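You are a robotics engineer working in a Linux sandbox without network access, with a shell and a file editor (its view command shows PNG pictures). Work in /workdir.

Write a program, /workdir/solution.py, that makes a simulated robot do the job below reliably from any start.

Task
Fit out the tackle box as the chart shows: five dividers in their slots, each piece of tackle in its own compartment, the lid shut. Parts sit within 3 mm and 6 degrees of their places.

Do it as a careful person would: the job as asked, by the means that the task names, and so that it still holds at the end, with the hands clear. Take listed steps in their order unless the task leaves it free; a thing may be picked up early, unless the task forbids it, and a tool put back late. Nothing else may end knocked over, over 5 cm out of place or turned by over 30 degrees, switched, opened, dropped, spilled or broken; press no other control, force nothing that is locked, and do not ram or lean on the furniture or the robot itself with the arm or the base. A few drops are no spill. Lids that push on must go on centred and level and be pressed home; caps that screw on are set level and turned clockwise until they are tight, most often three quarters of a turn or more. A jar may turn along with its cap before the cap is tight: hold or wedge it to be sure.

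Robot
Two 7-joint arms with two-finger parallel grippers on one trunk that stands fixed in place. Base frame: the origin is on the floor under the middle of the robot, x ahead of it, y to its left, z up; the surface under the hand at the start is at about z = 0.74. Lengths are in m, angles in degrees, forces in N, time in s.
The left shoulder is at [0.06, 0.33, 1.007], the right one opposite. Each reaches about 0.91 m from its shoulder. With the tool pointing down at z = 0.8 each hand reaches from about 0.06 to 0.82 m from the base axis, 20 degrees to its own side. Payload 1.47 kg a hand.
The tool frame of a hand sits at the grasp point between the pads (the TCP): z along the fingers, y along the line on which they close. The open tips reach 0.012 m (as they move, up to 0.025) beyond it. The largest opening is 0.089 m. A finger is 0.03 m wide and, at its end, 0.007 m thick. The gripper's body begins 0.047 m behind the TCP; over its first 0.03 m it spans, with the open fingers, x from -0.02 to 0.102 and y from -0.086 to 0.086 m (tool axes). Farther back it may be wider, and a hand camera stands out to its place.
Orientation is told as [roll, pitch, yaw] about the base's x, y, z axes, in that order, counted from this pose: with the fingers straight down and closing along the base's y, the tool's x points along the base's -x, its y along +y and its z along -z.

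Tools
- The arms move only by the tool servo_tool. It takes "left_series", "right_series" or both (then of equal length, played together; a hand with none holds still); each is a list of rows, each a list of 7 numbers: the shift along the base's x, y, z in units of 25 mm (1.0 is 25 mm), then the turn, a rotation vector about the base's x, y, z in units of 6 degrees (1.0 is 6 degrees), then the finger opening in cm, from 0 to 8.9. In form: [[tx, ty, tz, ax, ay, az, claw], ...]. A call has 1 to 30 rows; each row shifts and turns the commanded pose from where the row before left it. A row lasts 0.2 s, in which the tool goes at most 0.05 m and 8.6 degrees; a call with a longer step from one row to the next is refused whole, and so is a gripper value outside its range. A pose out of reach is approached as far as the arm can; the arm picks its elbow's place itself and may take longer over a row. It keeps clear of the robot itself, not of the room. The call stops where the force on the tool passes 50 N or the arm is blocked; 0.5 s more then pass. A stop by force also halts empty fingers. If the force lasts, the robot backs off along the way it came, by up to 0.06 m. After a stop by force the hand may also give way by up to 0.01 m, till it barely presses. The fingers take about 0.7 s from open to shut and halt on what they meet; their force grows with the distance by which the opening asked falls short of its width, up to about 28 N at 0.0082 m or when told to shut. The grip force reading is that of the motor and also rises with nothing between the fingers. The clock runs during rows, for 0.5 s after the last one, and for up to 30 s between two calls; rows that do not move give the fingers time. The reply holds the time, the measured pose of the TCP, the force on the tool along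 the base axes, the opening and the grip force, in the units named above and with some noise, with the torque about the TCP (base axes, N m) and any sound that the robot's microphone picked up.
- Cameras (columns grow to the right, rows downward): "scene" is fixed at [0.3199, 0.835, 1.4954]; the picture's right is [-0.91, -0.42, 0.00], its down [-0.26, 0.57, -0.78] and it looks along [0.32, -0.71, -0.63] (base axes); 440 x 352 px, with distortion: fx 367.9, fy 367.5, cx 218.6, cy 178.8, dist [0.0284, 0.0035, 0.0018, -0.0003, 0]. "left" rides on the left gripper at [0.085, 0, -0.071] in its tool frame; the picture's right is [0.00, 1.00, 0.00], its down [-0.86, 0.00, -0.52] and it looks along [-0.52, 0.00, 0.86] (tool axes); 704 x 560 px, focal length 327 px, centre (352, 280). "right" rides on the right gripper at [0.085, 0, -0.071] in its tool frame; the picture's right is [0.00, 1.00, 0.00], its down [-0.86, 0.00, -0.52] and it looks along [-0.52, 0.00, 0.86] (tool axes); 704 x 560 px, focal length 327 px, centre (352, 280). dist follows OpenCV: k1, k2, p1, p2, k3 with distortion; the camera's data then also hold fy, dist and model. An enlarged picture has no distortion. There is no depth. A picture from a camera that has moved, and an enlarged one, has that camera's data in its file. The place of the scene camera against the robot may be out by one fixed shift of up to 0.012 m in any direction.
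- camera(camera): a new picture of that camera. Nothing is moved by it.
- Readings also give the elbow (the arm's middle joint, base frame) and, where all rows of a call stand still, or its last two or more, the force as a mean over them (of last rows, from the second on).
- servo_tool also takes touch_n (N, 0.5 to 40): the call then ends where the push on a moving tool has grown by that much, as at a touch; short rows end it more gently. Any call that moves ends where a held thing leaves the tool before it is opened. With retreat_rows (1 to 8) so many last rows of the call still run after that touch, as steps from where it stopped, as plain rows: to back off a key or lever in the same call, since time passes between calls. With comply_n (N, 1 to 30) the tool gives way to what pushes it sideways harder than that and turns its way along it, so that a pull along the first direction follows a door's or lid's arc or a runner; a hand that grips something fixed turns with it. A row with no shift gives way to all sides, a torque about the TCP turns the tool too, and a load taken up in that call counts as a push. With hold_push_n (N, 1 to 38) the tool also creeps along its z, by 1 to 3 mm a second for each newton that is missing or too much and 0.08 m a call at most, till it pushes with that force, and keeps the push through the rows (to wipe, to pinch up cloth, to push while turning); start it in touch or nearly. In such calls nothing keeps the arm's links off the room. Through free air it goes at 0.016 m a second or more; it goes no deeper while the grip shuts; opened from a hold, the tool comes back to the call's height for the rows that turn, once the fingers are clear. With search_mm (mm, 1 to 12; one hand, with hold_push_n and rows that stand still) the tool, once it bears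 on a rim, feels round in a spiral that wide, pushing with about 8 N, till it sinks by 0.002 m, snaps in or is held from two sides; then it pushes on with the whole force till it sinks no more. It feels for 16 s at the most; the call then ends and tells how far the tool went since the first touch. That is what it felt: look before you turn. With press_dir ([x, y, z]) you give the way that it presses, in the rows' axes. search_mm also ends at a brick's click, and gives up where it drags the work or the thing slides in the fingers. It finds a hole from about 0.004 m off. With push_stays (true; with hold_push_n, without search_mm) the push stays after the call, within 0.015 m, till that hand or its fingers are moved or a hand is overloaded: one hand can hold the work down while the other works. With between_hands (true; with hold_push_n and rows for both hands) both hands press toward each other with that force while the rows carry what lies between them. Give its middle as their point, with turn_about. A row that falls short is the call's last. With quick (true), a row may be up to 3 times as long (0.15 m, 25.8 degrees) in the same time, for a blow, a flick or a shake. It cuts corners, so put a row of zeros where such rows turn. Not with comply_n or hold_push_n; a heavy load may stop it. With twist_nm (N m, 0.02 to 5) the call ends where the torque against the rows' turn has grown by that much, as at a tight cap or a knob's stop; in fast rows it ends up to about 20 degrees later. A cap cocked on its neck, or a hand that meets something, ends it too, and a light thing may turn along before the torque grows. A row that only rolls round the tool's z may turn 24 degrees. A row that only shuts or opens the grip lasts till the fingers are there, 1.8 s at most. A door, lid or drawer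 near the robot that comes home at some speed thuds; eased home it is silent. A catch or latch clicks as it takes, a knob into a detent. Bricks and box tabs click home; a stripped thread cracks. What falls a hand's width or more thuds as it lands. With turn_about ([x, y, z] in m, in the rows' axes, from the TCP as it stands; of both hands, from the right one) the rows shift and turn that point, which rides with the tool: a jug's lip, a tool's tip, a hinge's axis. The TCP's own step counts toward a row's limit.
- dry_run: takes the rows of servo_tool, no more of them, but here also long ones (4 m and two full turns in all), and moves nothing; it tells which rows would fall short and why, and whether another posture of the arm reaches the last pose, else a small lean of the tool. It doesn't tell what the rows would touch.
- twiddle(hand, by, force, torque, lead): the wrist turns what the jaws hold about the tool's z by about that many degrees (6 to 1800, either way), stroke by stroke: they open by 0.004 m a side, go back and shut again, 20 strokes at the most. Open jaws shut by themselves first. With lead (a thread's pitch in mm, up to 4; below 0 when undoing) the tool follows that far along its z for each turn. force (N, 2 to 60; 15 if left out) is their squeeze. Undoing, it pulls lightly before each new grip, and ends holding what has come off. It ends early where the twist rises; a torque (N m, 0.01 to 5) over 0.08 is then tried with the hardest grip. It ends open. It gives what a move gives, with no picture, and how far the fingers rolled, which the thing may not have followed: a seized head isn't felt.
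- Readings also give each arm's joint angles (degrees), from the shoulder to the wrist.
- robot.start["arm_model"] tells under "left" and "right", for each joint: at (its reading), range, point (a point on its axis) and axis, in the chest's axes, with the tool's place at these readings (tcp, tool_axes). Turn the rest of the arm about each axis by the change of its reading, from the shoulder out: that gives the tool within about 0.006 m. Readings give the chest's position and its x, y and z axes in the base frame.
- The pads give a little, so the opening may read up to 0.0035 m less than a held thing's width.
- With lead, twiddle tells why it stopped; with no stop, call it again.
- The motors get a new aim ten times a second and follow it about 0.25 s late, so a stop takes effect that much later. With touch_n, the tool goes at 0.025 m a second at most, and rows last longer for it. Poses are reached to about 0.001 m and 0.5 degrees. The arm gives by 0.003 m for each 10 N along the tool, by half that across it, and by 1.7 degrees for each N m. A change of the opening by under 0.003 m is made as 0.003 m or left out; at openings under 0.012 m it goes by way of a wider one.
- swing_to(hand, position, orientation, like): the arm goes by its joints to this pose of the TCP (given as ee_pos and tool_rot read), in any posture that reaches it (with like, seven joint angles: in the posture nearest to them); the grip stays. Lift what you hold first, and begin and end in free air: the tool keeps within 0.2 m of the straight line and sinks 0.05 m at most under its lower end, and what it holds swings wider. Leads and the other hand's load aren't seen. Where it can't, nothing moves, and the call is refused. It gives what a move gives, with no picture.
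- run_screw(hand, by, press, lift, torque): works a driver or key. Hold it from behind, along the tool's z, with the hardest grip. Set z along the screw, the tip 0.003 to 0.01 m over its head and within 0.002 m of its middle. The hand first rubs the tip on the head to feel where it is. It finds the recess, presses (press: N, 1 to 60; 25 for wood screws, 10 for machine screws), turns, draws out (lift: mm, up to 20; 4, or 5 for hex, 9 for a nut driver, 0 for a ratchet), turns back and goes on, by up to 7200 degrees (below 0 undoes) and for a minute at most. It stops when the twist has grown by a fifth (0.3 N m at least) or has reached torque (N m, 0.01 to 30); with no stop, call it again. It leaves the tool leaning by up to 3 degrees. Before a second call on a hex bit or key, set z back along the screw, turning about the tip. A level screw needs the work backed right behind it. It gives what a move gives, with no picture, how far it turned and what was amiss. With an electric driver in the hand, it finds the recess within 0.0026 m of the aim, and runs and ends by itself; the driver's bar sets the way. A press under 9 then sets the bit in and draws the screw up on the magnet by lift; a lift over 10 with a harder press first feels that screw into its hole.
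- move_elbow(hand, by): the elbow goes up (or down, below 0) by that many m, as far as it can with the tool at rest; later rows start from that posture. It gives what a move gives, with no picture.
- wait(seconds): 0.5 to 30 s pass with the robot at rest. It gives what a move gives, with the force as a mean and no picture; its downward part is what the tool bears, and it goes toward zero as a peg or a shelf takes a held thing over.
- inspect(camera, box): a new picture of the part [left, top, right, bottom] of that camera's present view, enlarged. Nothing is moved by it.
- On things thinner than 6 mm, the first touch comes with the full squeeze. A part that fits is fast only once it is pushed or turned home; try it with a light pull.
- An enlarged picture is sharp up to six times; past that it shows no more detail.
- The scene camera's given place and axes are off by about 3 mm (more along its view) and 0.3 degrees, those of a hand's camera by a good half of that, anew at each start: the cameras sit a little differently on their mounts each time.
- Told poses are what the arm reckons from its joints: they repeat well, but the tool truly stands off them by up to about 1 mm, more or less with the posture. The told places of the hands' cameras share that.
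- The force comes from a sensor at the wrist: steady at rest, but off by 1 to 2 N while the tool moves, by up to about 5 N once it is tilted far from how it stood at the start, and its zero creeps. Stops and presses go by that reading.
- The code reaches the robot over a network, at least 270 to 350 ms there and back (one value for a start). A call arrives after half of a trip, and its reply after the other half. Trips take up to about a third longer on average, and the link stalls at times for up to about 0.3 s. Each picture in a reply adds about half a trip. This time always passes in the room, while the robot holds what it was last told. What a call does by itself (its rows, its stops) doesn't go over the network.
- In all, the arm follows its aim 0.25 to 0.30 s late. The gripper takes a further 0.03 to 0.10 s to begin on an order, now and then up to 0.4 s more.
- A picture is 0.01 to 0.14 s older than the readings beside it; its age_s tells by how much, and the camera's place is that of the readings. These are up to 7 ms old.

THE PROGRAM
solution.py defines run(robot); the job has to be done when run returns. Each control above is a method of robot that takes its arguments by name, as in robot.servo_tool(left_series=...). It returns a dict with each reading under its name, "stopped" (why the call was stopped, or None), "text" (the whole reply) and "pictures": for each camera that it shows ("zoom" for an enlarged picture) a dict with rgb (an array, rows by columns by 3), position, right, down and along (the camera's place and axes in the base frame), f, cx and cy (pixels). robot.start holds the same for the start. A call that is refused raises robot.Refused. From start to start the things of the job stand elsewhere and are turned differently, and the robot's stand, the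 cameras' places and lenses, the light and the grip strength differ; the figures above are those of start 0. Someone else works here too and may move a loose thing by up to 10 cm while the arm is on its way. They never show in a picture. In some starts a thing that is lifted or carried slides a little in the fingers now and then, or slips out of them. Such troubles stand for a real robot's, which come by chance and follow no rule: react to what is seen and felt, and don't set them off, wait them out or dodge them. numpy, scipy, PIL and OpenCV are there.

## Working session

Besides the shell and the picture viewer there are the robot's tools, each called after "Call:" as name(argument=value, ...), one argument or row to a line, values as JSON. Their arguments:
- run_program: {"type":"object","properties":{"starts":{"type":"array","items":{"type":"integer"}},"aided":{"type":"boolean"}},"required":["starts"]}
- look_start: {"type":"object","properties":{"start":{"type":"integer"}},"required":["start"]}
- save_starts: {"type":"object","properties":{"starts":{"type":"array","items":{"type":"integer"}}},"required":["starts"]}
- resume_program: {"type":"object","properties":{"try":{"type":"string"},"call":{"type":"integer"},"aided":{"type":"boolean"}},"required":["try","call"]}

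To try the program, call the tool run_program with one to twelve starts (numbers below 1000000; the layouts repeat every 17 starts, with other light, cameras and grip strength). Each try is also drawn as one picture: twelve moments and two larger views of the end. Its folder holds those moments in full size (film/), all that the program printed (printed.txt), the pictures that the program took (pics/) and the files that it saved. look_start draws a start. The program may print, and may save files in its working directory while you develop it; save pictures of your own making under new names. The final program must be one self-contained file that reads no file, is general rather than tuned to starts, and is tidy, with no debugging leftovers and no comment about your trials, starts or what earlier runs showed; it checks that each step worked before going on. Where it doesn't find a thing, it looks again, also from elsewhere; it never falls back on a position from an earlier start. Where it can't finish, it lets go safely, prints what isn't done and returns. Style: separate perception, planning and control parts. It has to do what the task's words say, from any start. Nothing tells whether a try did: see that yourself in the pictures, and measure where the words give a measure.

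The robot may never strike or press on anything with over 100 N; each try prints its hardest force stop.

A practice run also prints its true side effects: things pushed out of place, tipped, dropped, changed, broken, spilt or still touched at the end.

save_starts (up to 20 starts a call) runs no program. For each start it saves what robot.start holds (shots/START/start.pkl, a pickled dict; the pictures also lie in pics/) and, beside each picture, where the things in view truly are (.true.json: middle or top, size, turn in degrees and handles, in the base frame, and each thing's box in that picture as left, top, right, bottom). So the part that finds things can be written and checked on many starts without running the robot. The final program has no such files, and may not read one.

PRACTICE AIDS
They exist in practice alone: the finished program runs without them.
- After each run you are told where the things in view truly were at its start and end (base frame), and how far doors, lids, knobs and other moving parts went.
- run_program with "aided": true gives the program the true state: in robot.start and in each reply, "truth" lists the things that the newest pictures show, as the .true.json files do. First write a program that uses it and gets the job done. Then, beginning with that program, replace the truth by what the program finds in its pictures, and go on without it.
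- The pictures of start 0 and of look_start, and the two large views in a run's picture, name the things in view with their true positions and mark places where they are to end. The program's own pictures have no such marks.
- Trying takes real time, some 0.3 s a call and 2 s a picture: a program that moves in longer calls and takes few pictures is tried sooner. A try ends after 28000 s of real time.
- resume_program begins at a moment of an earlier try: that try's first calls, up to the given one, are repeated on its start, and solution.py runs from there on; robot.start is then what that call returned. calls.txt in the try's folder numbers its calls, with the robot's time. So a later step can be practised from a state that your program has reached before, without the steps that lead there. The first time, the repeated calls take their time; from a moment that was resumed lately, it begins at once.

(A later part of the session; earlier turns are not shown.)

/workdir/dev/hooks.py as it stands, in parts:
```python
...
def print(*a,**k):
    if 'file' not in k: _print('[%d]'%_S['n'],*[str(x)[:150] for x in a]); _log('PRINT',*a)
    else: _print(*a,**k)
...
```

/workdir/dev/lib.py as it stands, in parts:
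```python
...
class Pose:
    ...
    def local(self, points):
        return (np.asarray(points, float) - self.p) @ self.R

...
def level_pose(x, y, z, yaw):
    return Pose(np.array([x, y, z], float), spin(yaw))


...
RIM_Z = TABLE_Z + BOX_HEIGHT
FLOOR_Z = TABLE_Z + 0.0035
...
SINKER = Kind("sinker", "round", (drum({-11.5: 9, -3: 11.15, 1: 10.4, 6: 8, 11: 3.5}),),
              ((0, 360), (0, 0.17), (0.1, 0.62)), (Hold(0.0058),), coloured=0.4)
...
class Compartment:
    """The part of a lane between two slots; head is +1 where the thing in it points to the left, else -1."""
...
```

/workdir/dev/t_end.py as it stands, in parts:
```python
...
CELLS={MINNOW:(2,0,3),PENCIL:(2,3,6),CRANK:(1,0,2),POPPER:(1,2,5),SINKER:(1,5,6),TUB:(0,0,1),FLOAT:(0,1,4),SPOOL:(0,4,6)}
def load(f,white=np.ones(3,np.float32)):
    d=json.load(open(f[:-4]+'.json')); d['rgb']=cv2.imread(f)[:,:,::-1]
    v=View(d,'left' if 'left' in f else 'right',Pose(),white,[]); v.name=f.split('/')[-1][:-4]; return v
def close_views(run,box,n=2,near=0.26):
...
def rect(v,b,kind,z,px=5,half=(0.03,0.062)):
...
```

View /tmp/v2.png

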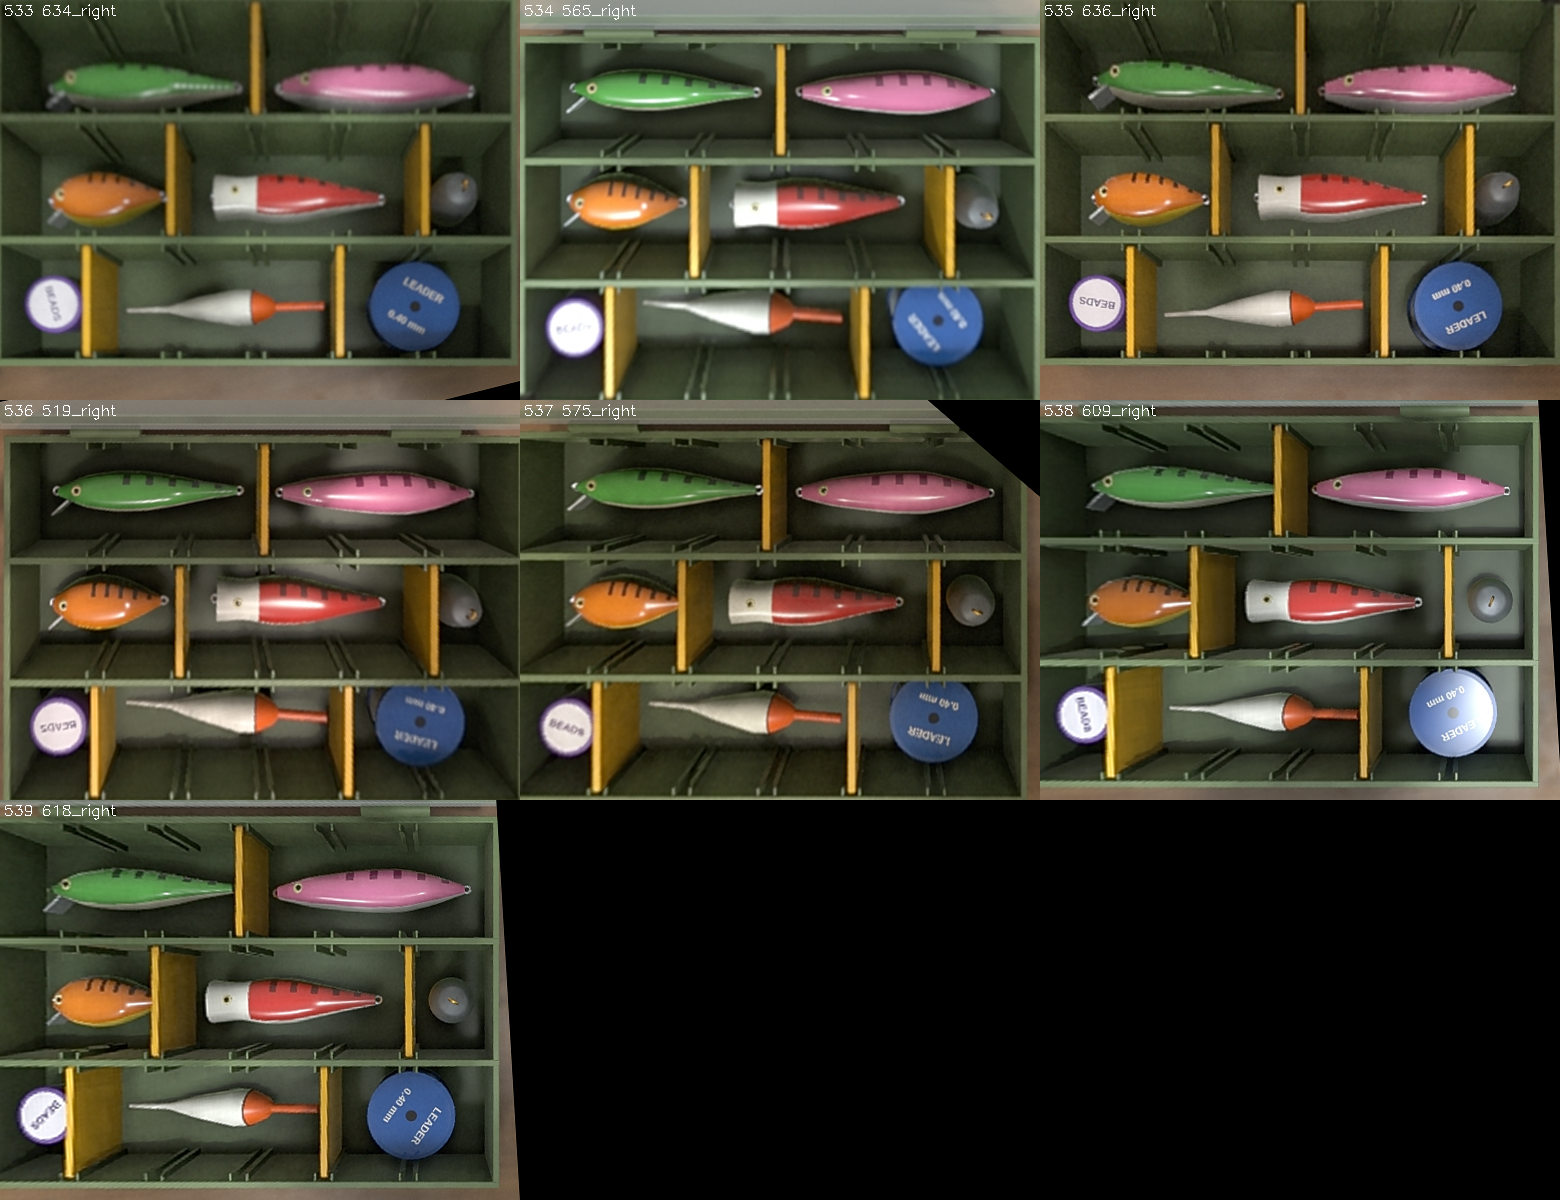

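View /tmp/s.png

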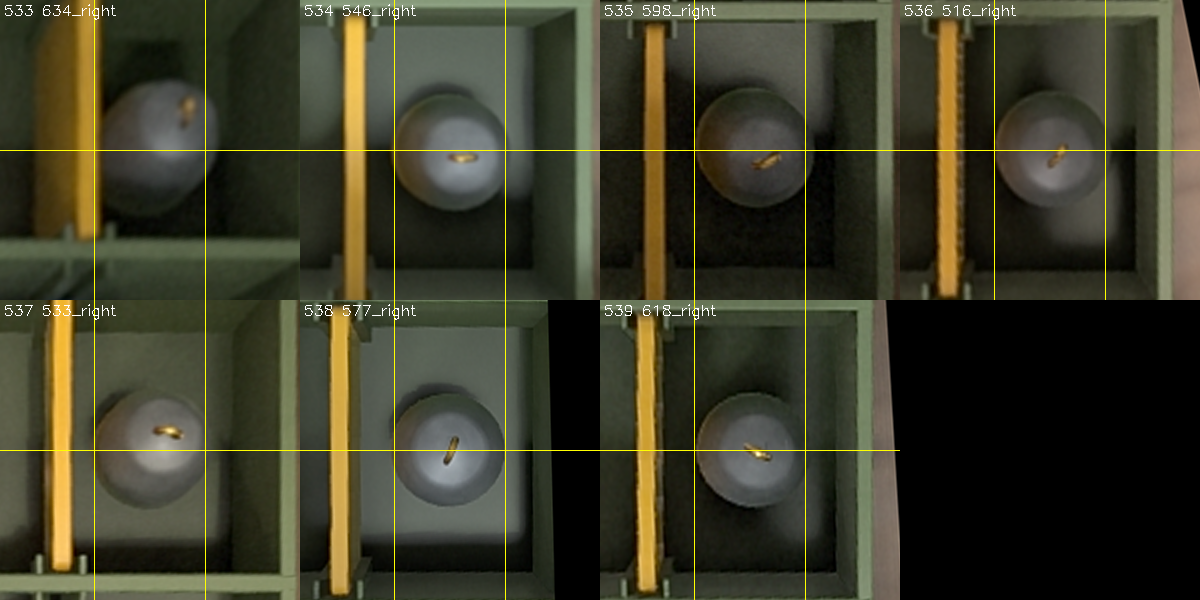

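```bash
cd /workdir && sed -n 2690,2730p solution.py; for s in 088_start523 088_start524 089_start538 089_start539; do echo $s; cat runs/$s/printed.txt | tail -5; ls runs/$s/pics | grep png | wc -l; done; sed -n 1,60p dev/t_end.py
```

```text
            self.mover.stand_by(hand, grasp.tool, bearings)
            if hand.can_reach(hand.reach.within(grasp.tool.raised(0.1)), grasp.tool, grasp.tool.raised(0.06),
                              release.tool.raised(0.05), release.tool):
                return hand, grasp, release
            refused[hand].append(grasp.tool)
        return None

    def pick(self, hand, thing, grasp):
        """Takes a thing and lifts it."""
        name, width = thing.kind.name, grasp.load.width
        self.mover.travel(hand, grasp.tool.shifted(-0.065 * grasp.way_in), max(grasp.opening, 0.05))
        planned = thing.pose
        if not self.scout.confirm(hand, thing):
            self.failed.append(grasp.tool)
            raise Setback(f"the {name} has moved")
        tool = thing.pose @ planned.inverse() @ grasp.tool
        hand.grip(grasp.opening)
        stopped = hand.move(tool.shifted(-0.03 * grasp.way_in), touch_n=12) or hand.move(tool, step=0.005, touch_n=6)
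        blocked = stopped and hand.pose.apart(tool)[0] > 0.003
        if not blocked:
            hand.grip(0.0)
        if blocked or not hand.holds(width):
            hand.grip(grasp.opening)
            hand.move(tool.shifted(-0.06 * grasp.way_in), step=0.02)
            thing.views = ()
            self.failed.append(grasp.tool)
            raise Setback(f"the fingers {'were blocked at' if blocked else 'missed'} the {name}")
        hand.load = grasp.load.slid(hand.pose.inverse() @ tool @ grasp.load.pose, hand.gap)
        self.scene.things.remove(thing)
        hand.move(hand.pose.shifted(-0.015 * grasp.way_in), hand.pose.shifted(-0.055 * grasp.way_in), step=0.012)
        hand.check_load()

    def best_release(self, hand, rests, like=None):
        """The best release of the load into one of the rests; with like, the tool is turned about as in that one."""
        load = hand.load
        rests = [rest for rest in rests if like is None or (rest.pose @ load.pose.inverse()).apart(like.tool)[1] < 45]
        for _, release in plan_releases(hand.reach, load, rests, self.scene.obstacles()):
            return release
        raise Setback(f"the {load.kind.name} can't be put down as it sits in the fingers")

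    def bring_to_box(self, hand, release, bearings):
088_start523
Setback: the fingers missed the pencil.
The tackle box is fitted out and shut.
201
088_start524
Setback: the fingers missed the pencil.
The tackle box is fitted out and shut.
170
089_start538
Setback: the fingers missed the minnow.
Setback: the pencil slipped out.
Setback: the popper has moved.
The tackle box is fitted out and shut.
196
089_start539
Setback: the fingers missed the minnow.
Setback: the float slipped out.
The tackle box is fitted out and shut.
186
import sys,glob,json; sys.path.insert(0,'/workdir/dev')
from lib import *
CELLS={MINNOW:(2,0,3),PENCIL:(2,3,6),CRANK:(1,0,2),POPPER:(1,2,5),SINKER:(1,5,6),TUB:(0,0,1),FLOAT:(0,1,4),SPOOL:(0,4,6)}
def load(f,white=np.ones(3,np.float32)):
    d=json.load(open(f[:-4]+'.json')); d['rgb']=cv2.imread(f)[:,:,::-1]
    v=View(d,'left' if 'left' in f else 'right',Pose(),white,[]); v.name=f.split('/')[-1][:-4]; return v
def close_views(run,box,n=2,near=0.26):
    out=[]
    for f in sorted(glob.glob(f'runs/{run}/pics/*t.png'))[::-1]:
        d=json.load(open(f[:-4]+'.json'))
        if np.linalg.norm(np.array(d['position'])-box.p)>near: continue
        v=load(f); b=fit_box(v,search_box(v,box.p,0.015,box.yaw+np.arange(-4,5,2.0)))
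        if b is None: continue
        box=b; out.append((v,b))
        if len(out)==n: break
    return out
def rect(v,b,kind,z,px=5,half=(0.03,0.062)):
    c=Compartment(*CELLS[kind])
    xs=np.arange(half[0],-half[0],-0.001/px); ys=np.arange(half[1],-half[1],-0.001/px)
    P=np.stack(np.meshgrid(xs,ys,[z-RIM_Z],indexing='ij'),-1)[:,:,0]+c.middle
    uv=v.project(b.apply(P.reshape(-1,3))).reshape(len(xs),len(ys),2).astype(np.float32)
    im=cv2.remap((v.rgb[:,:,::-1]**0.8*255).astype(np.uint8),uv[...,0],uv[...,1],cv2.INTER_CUBIC)
    h,w=im.shape[:2]
    for s in(-1,1):
        x=int(w/2+s*kind.half[0]*1000*px); cv2.line(im,(x,0),(x,h),(0,255,255),1)
    cv2.line(im,(0,h//2),(w,h//2),(0,255,255),1)
    return im
if __name__=='__main__':
    kind={k.name[:2]:k for k in TACKLE}[sys.argv[1]]; rows=[]
    for l in open('dev/r052.txt'):
        s,b,*_=l.split('|')
        if s not in sys.argv[2:]: continue
        b=[float(x) for x in b.split()]; box=level_pose(b[0]/1000,b[1]/1000,RIM_Z,b[2]+90)
        row=[]
        for v,bb in close_views('052_start'+s,box,3):
            im=rect(v,bb,kind,FLOOR_Z+0.008,4); cv2.putText(im,s+' '+v.name+' %.0f'%(1000*bb.apart(box.at_height(bb.p[2]))[0]),(3,15),0,0.5,(255,255,255),1); row.append(im)
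        rows.append(np.hstack(row))
    cv2.imwrite('/tmp/v2.png',np.vstack(rows))
```

```bash
cd /workdir && grep -nE "open\(|pickle|truth|np\.load|imwrite|import |sleep" solution.py; echo; grep -niE "\b(trial|start [0-9]|run [0-9]|layout|debug|todo|earlier|hack|tuned)\b" solution.py | head; echo; grep -n "print(" solution.py; grep -nE "^# " solution.py | head -60
```

```text
6:import heapq
7:from collections import Counter
8:from dataclasses import dataclass, field, replace
9:from functools import cached_property, lru_cache, partial, reduce
10:from itertools import islice, product, takewhile
12:import cv2
13:import numpy as np
14:from scipy import ndimage
15:from scipy.optimize import least_squares, linear_sum_assignment
16:from scipy.spatial import ConvexHull
17:from scipy.spatial.transform import Rotation

1110:    """Whether the views show the place of an earlier sighting without the thing."""
1123:    """The sightings without those that repeat an earlier one."""
1125:            if all(thing.pose.apart(earlier.pose)[0] > 0.025 for earlier in things[:number])]
2647:                views = [*(earlier for earlier in thing.views[-2:] if unmoved and earlier.side == hand.side), view]

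2905:            print(f"Setback: {setback}.")
3107:        print(f"Not done: {'; '.join(undone)}." if undone else "The tackle box is fitted out and shut.")
19:# ======================================================================================================================
20:# Geometry
21:# ======================================================================================================================
128:# ======================================================================================================================
129:# Models of the things and of the hand
130:# ======================================================================================================================
136:# The box's frame lies in the middle of its rim, x toward the hinge and y to the left.
435:# ======================================================================================================================
436:# Perception
437:# ======================================================================================================================
526:# ---- The box ---------------------------------------------------------------------------------------------------------
674:# ---- Loose things ----------------------------------------------------------------------------------------------------
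1209:# ---- The chart -------------------------------------------------------------------------------------------------------
1341:# ======================================================================================================================
1342:# Planning
1343:# ======================================================================================================================
1589:# ---- Ways and viewpoints ---------------------------------------------------------------------------------------------
1659:# ---- Taking hold and letting go --------------------------------------------------------------------------------------
2140:# ======================================================================================================================
2141:# Control
2142:# ======================================================================================================================
2880:# ======================================================================================================================
2881:# The job
2882:# ======================================================================================================================
```

```bash
cd /workdir && cat > /tmp/near.py <<'E'
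import sys,glob,json,cv2,numpy as np
rows=[]
for run,x,y in [('088_start523',.588,-.162),('088_start524',.49,-.235),('089_start538',.463,-.209),('089_start539',.723,-.165)]:
    fs=sorted(glob.glob(f'runs/{run}/pics/*t.png'),key=lambda f:int(f.split('/')[-1].split('_')[0]))
    hit=[]
    for i,f in enumerate(fs):
        d=json.load(open(f[:-4]+'.json')); p=np.array(d['position']); 
        r,dn,a=[np.array(d[k]) for k in('right','down','along')]
        tx=-0.86*dn-0.52*a; tz=-0.52*dn+0.86*a
        tcp=p-0.085*tx+0.071*tz
        if tcp[2]<0.85 and np.hypot(tcp[0]-x,tcp[1]-y)<0.045: hit.append(i); print(run,f.split('/')[-1],tcp.round(3))
    sel=fs[hit[0]:hit[0]+4]
    row=[]
    for f in sel:
        im=cv2.resize(cv2.imread(f),(440,350),interpolation=cv2.INTER_AREA); cv2.putText(im,run[-3:]+' '+f.split('/')[-1],(3,15),0,0.5,(0,255,255),1); row.append(im)
    rows.append(np.hstack(row))
cv2.imwrite('/tmp/v2.png',np.vstack(rows))
E
python3 /tmp/near.py
cat > /tmp/si527.py <<'E'
import sys; sys.path.insert(0,'/workdir/dev')
from t_end import *
box=level_pose(.625,.006,RIM_Z,-5); c=Compartment(*CELLS[SINKER])
vs=close_views('088_start527',box,30)
tiles=[]
for v,bb in vs:
    d=bb.local(v.camera.p)-c.middle
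    if abs(d[1])/d[2]<0.35:
        im=rect(v,bb,SINKER,FLOOR_Z+0.008,5,(0.03,0.03)); cv2.putText(im,v.name,(3,15),0,0.5,(255,255,255),1); tiles.append(im[:300,:300])
cv2.imwrite('/tmp/s.png',np.hstack(tiles[:5]))
E
python3 /tmp/si527.py
```

```text
088_start523 246_right.png [ 0.588 -0.203  0.843]
088_start524 267_right.png [ 0.49  -0.276  0.843]
089_start538 185_right.png [ 0.437 -0.182  0.832]
089_start538 195_right.png [ 0.461 -0.209  0.847]
089_start538 201_right.png [ 0.442 -0.232  0.831]
089_start539 177_right.png [ 0.698 -0.165  0.846]
089_start539 181_right.png [ 0.706 -0.183  0.849]
089_start539 189_right.png [ 0.753 -0.185  0.833]
089_start539 199_right.png [ 0.705 -0.183  0.844]
089_start539 208_right.png [ 0.706 -0.18   0.833]
```

View /tmp/v2.png

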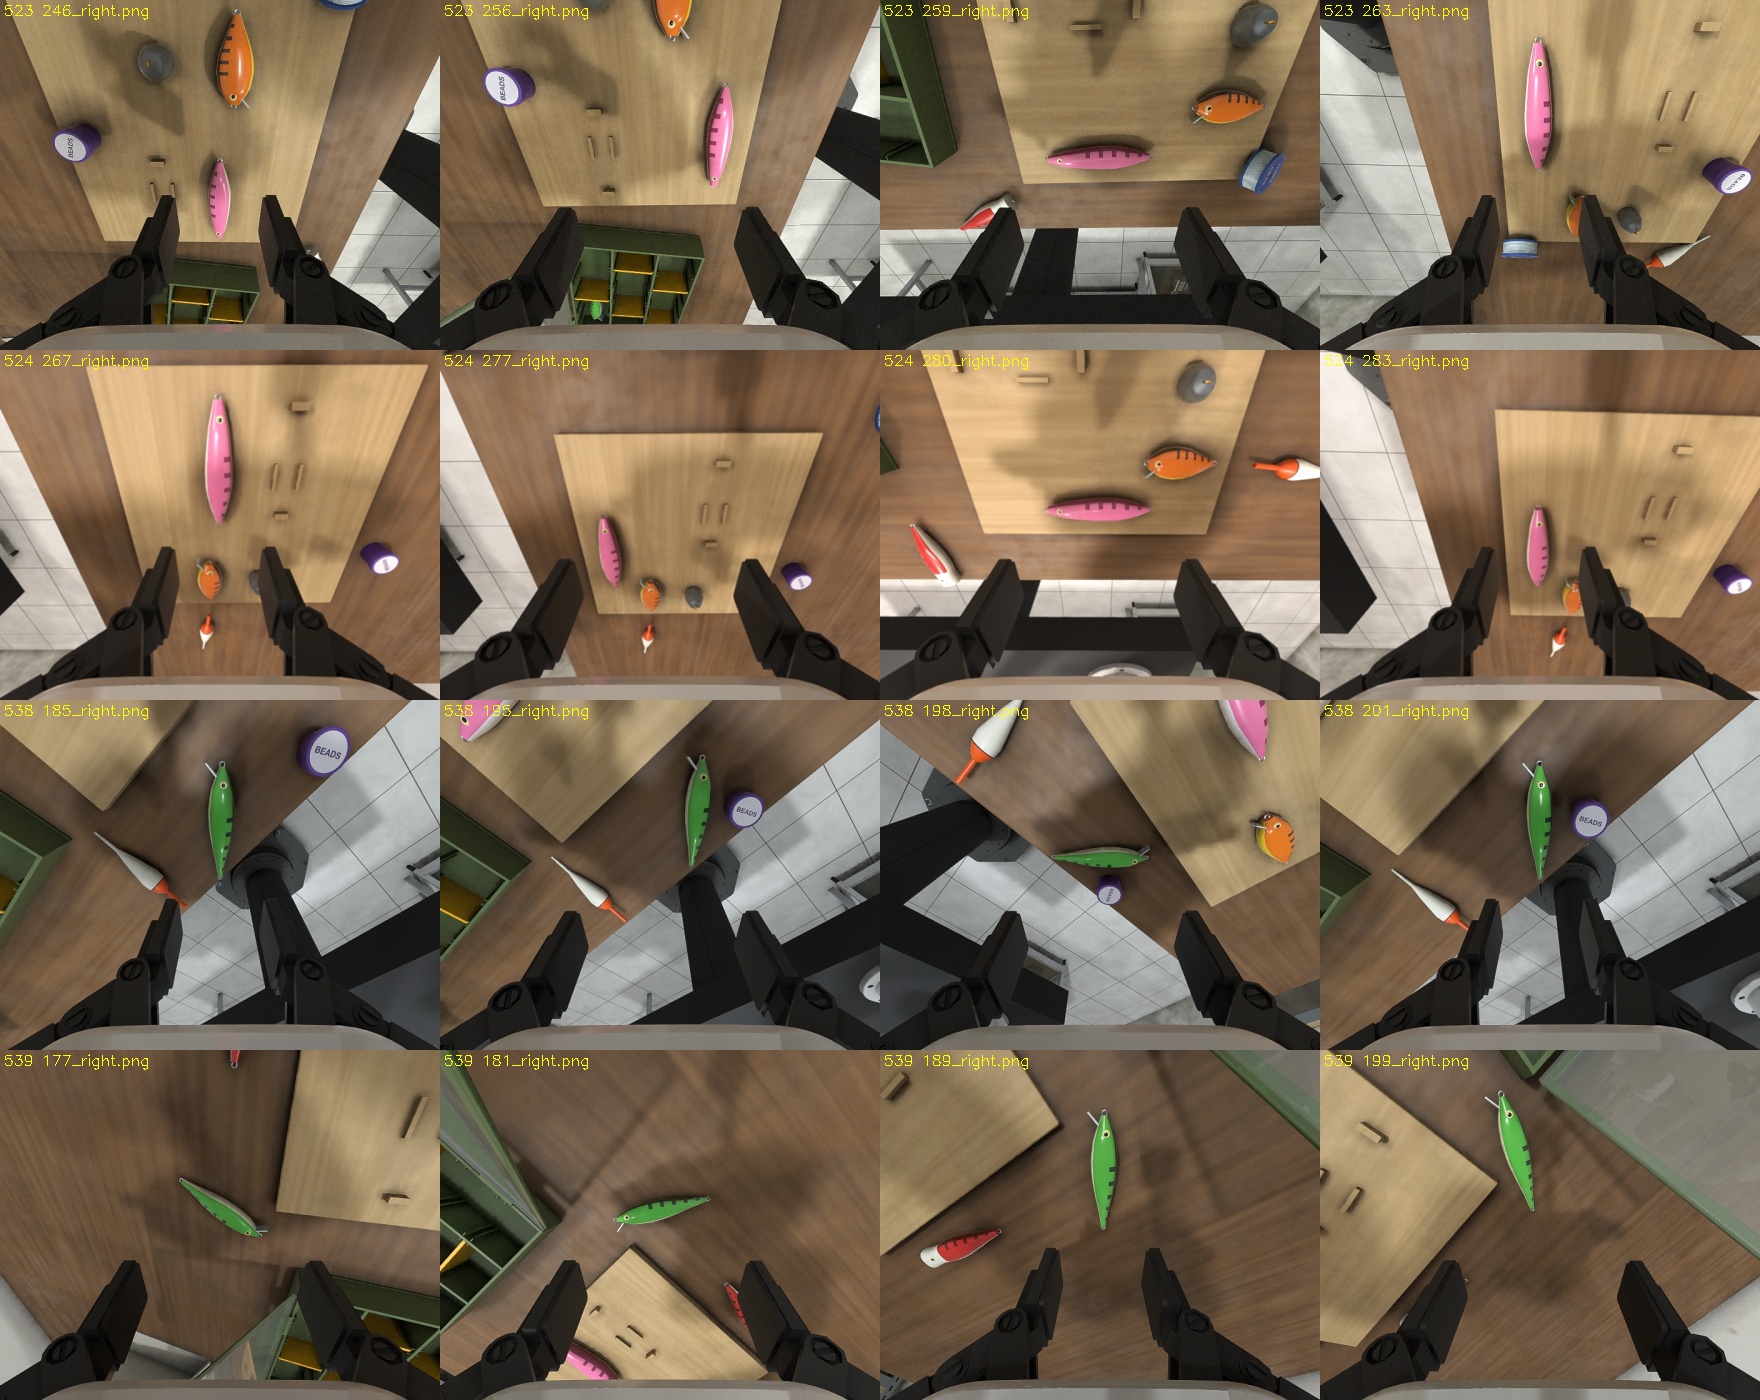

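View /tmp/s.png

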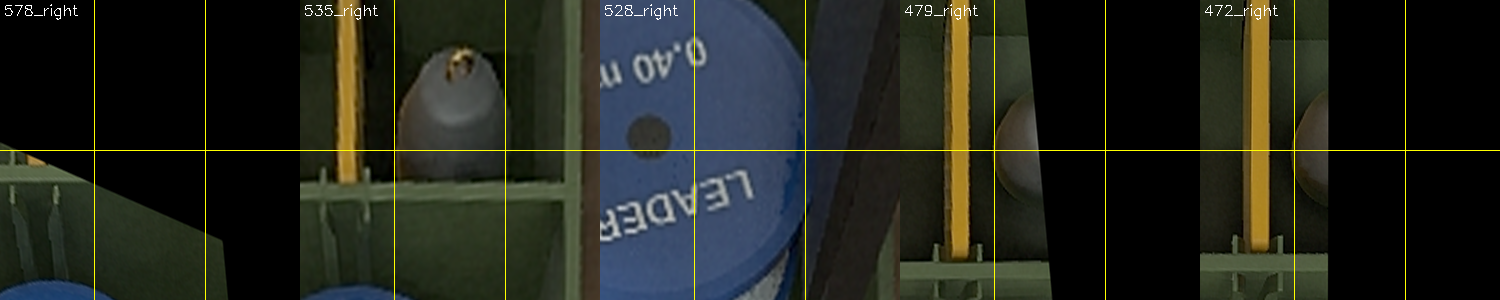

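```bash
cd /workdir && cmp solution.py dev/final_g.py && echo same && cat runs/08[89]_*/printed.txt | grep -c "slipped out"; grep -l "slipped out" runs/08[89]_*/printed.txt | wc -l; cat runs/08[89]_*/printed.txt | grep -c missed; cat runs/08[89]_*/printed.txt | grep -c "fitted out and shut"
```

```text
same
16
10
4
17
```

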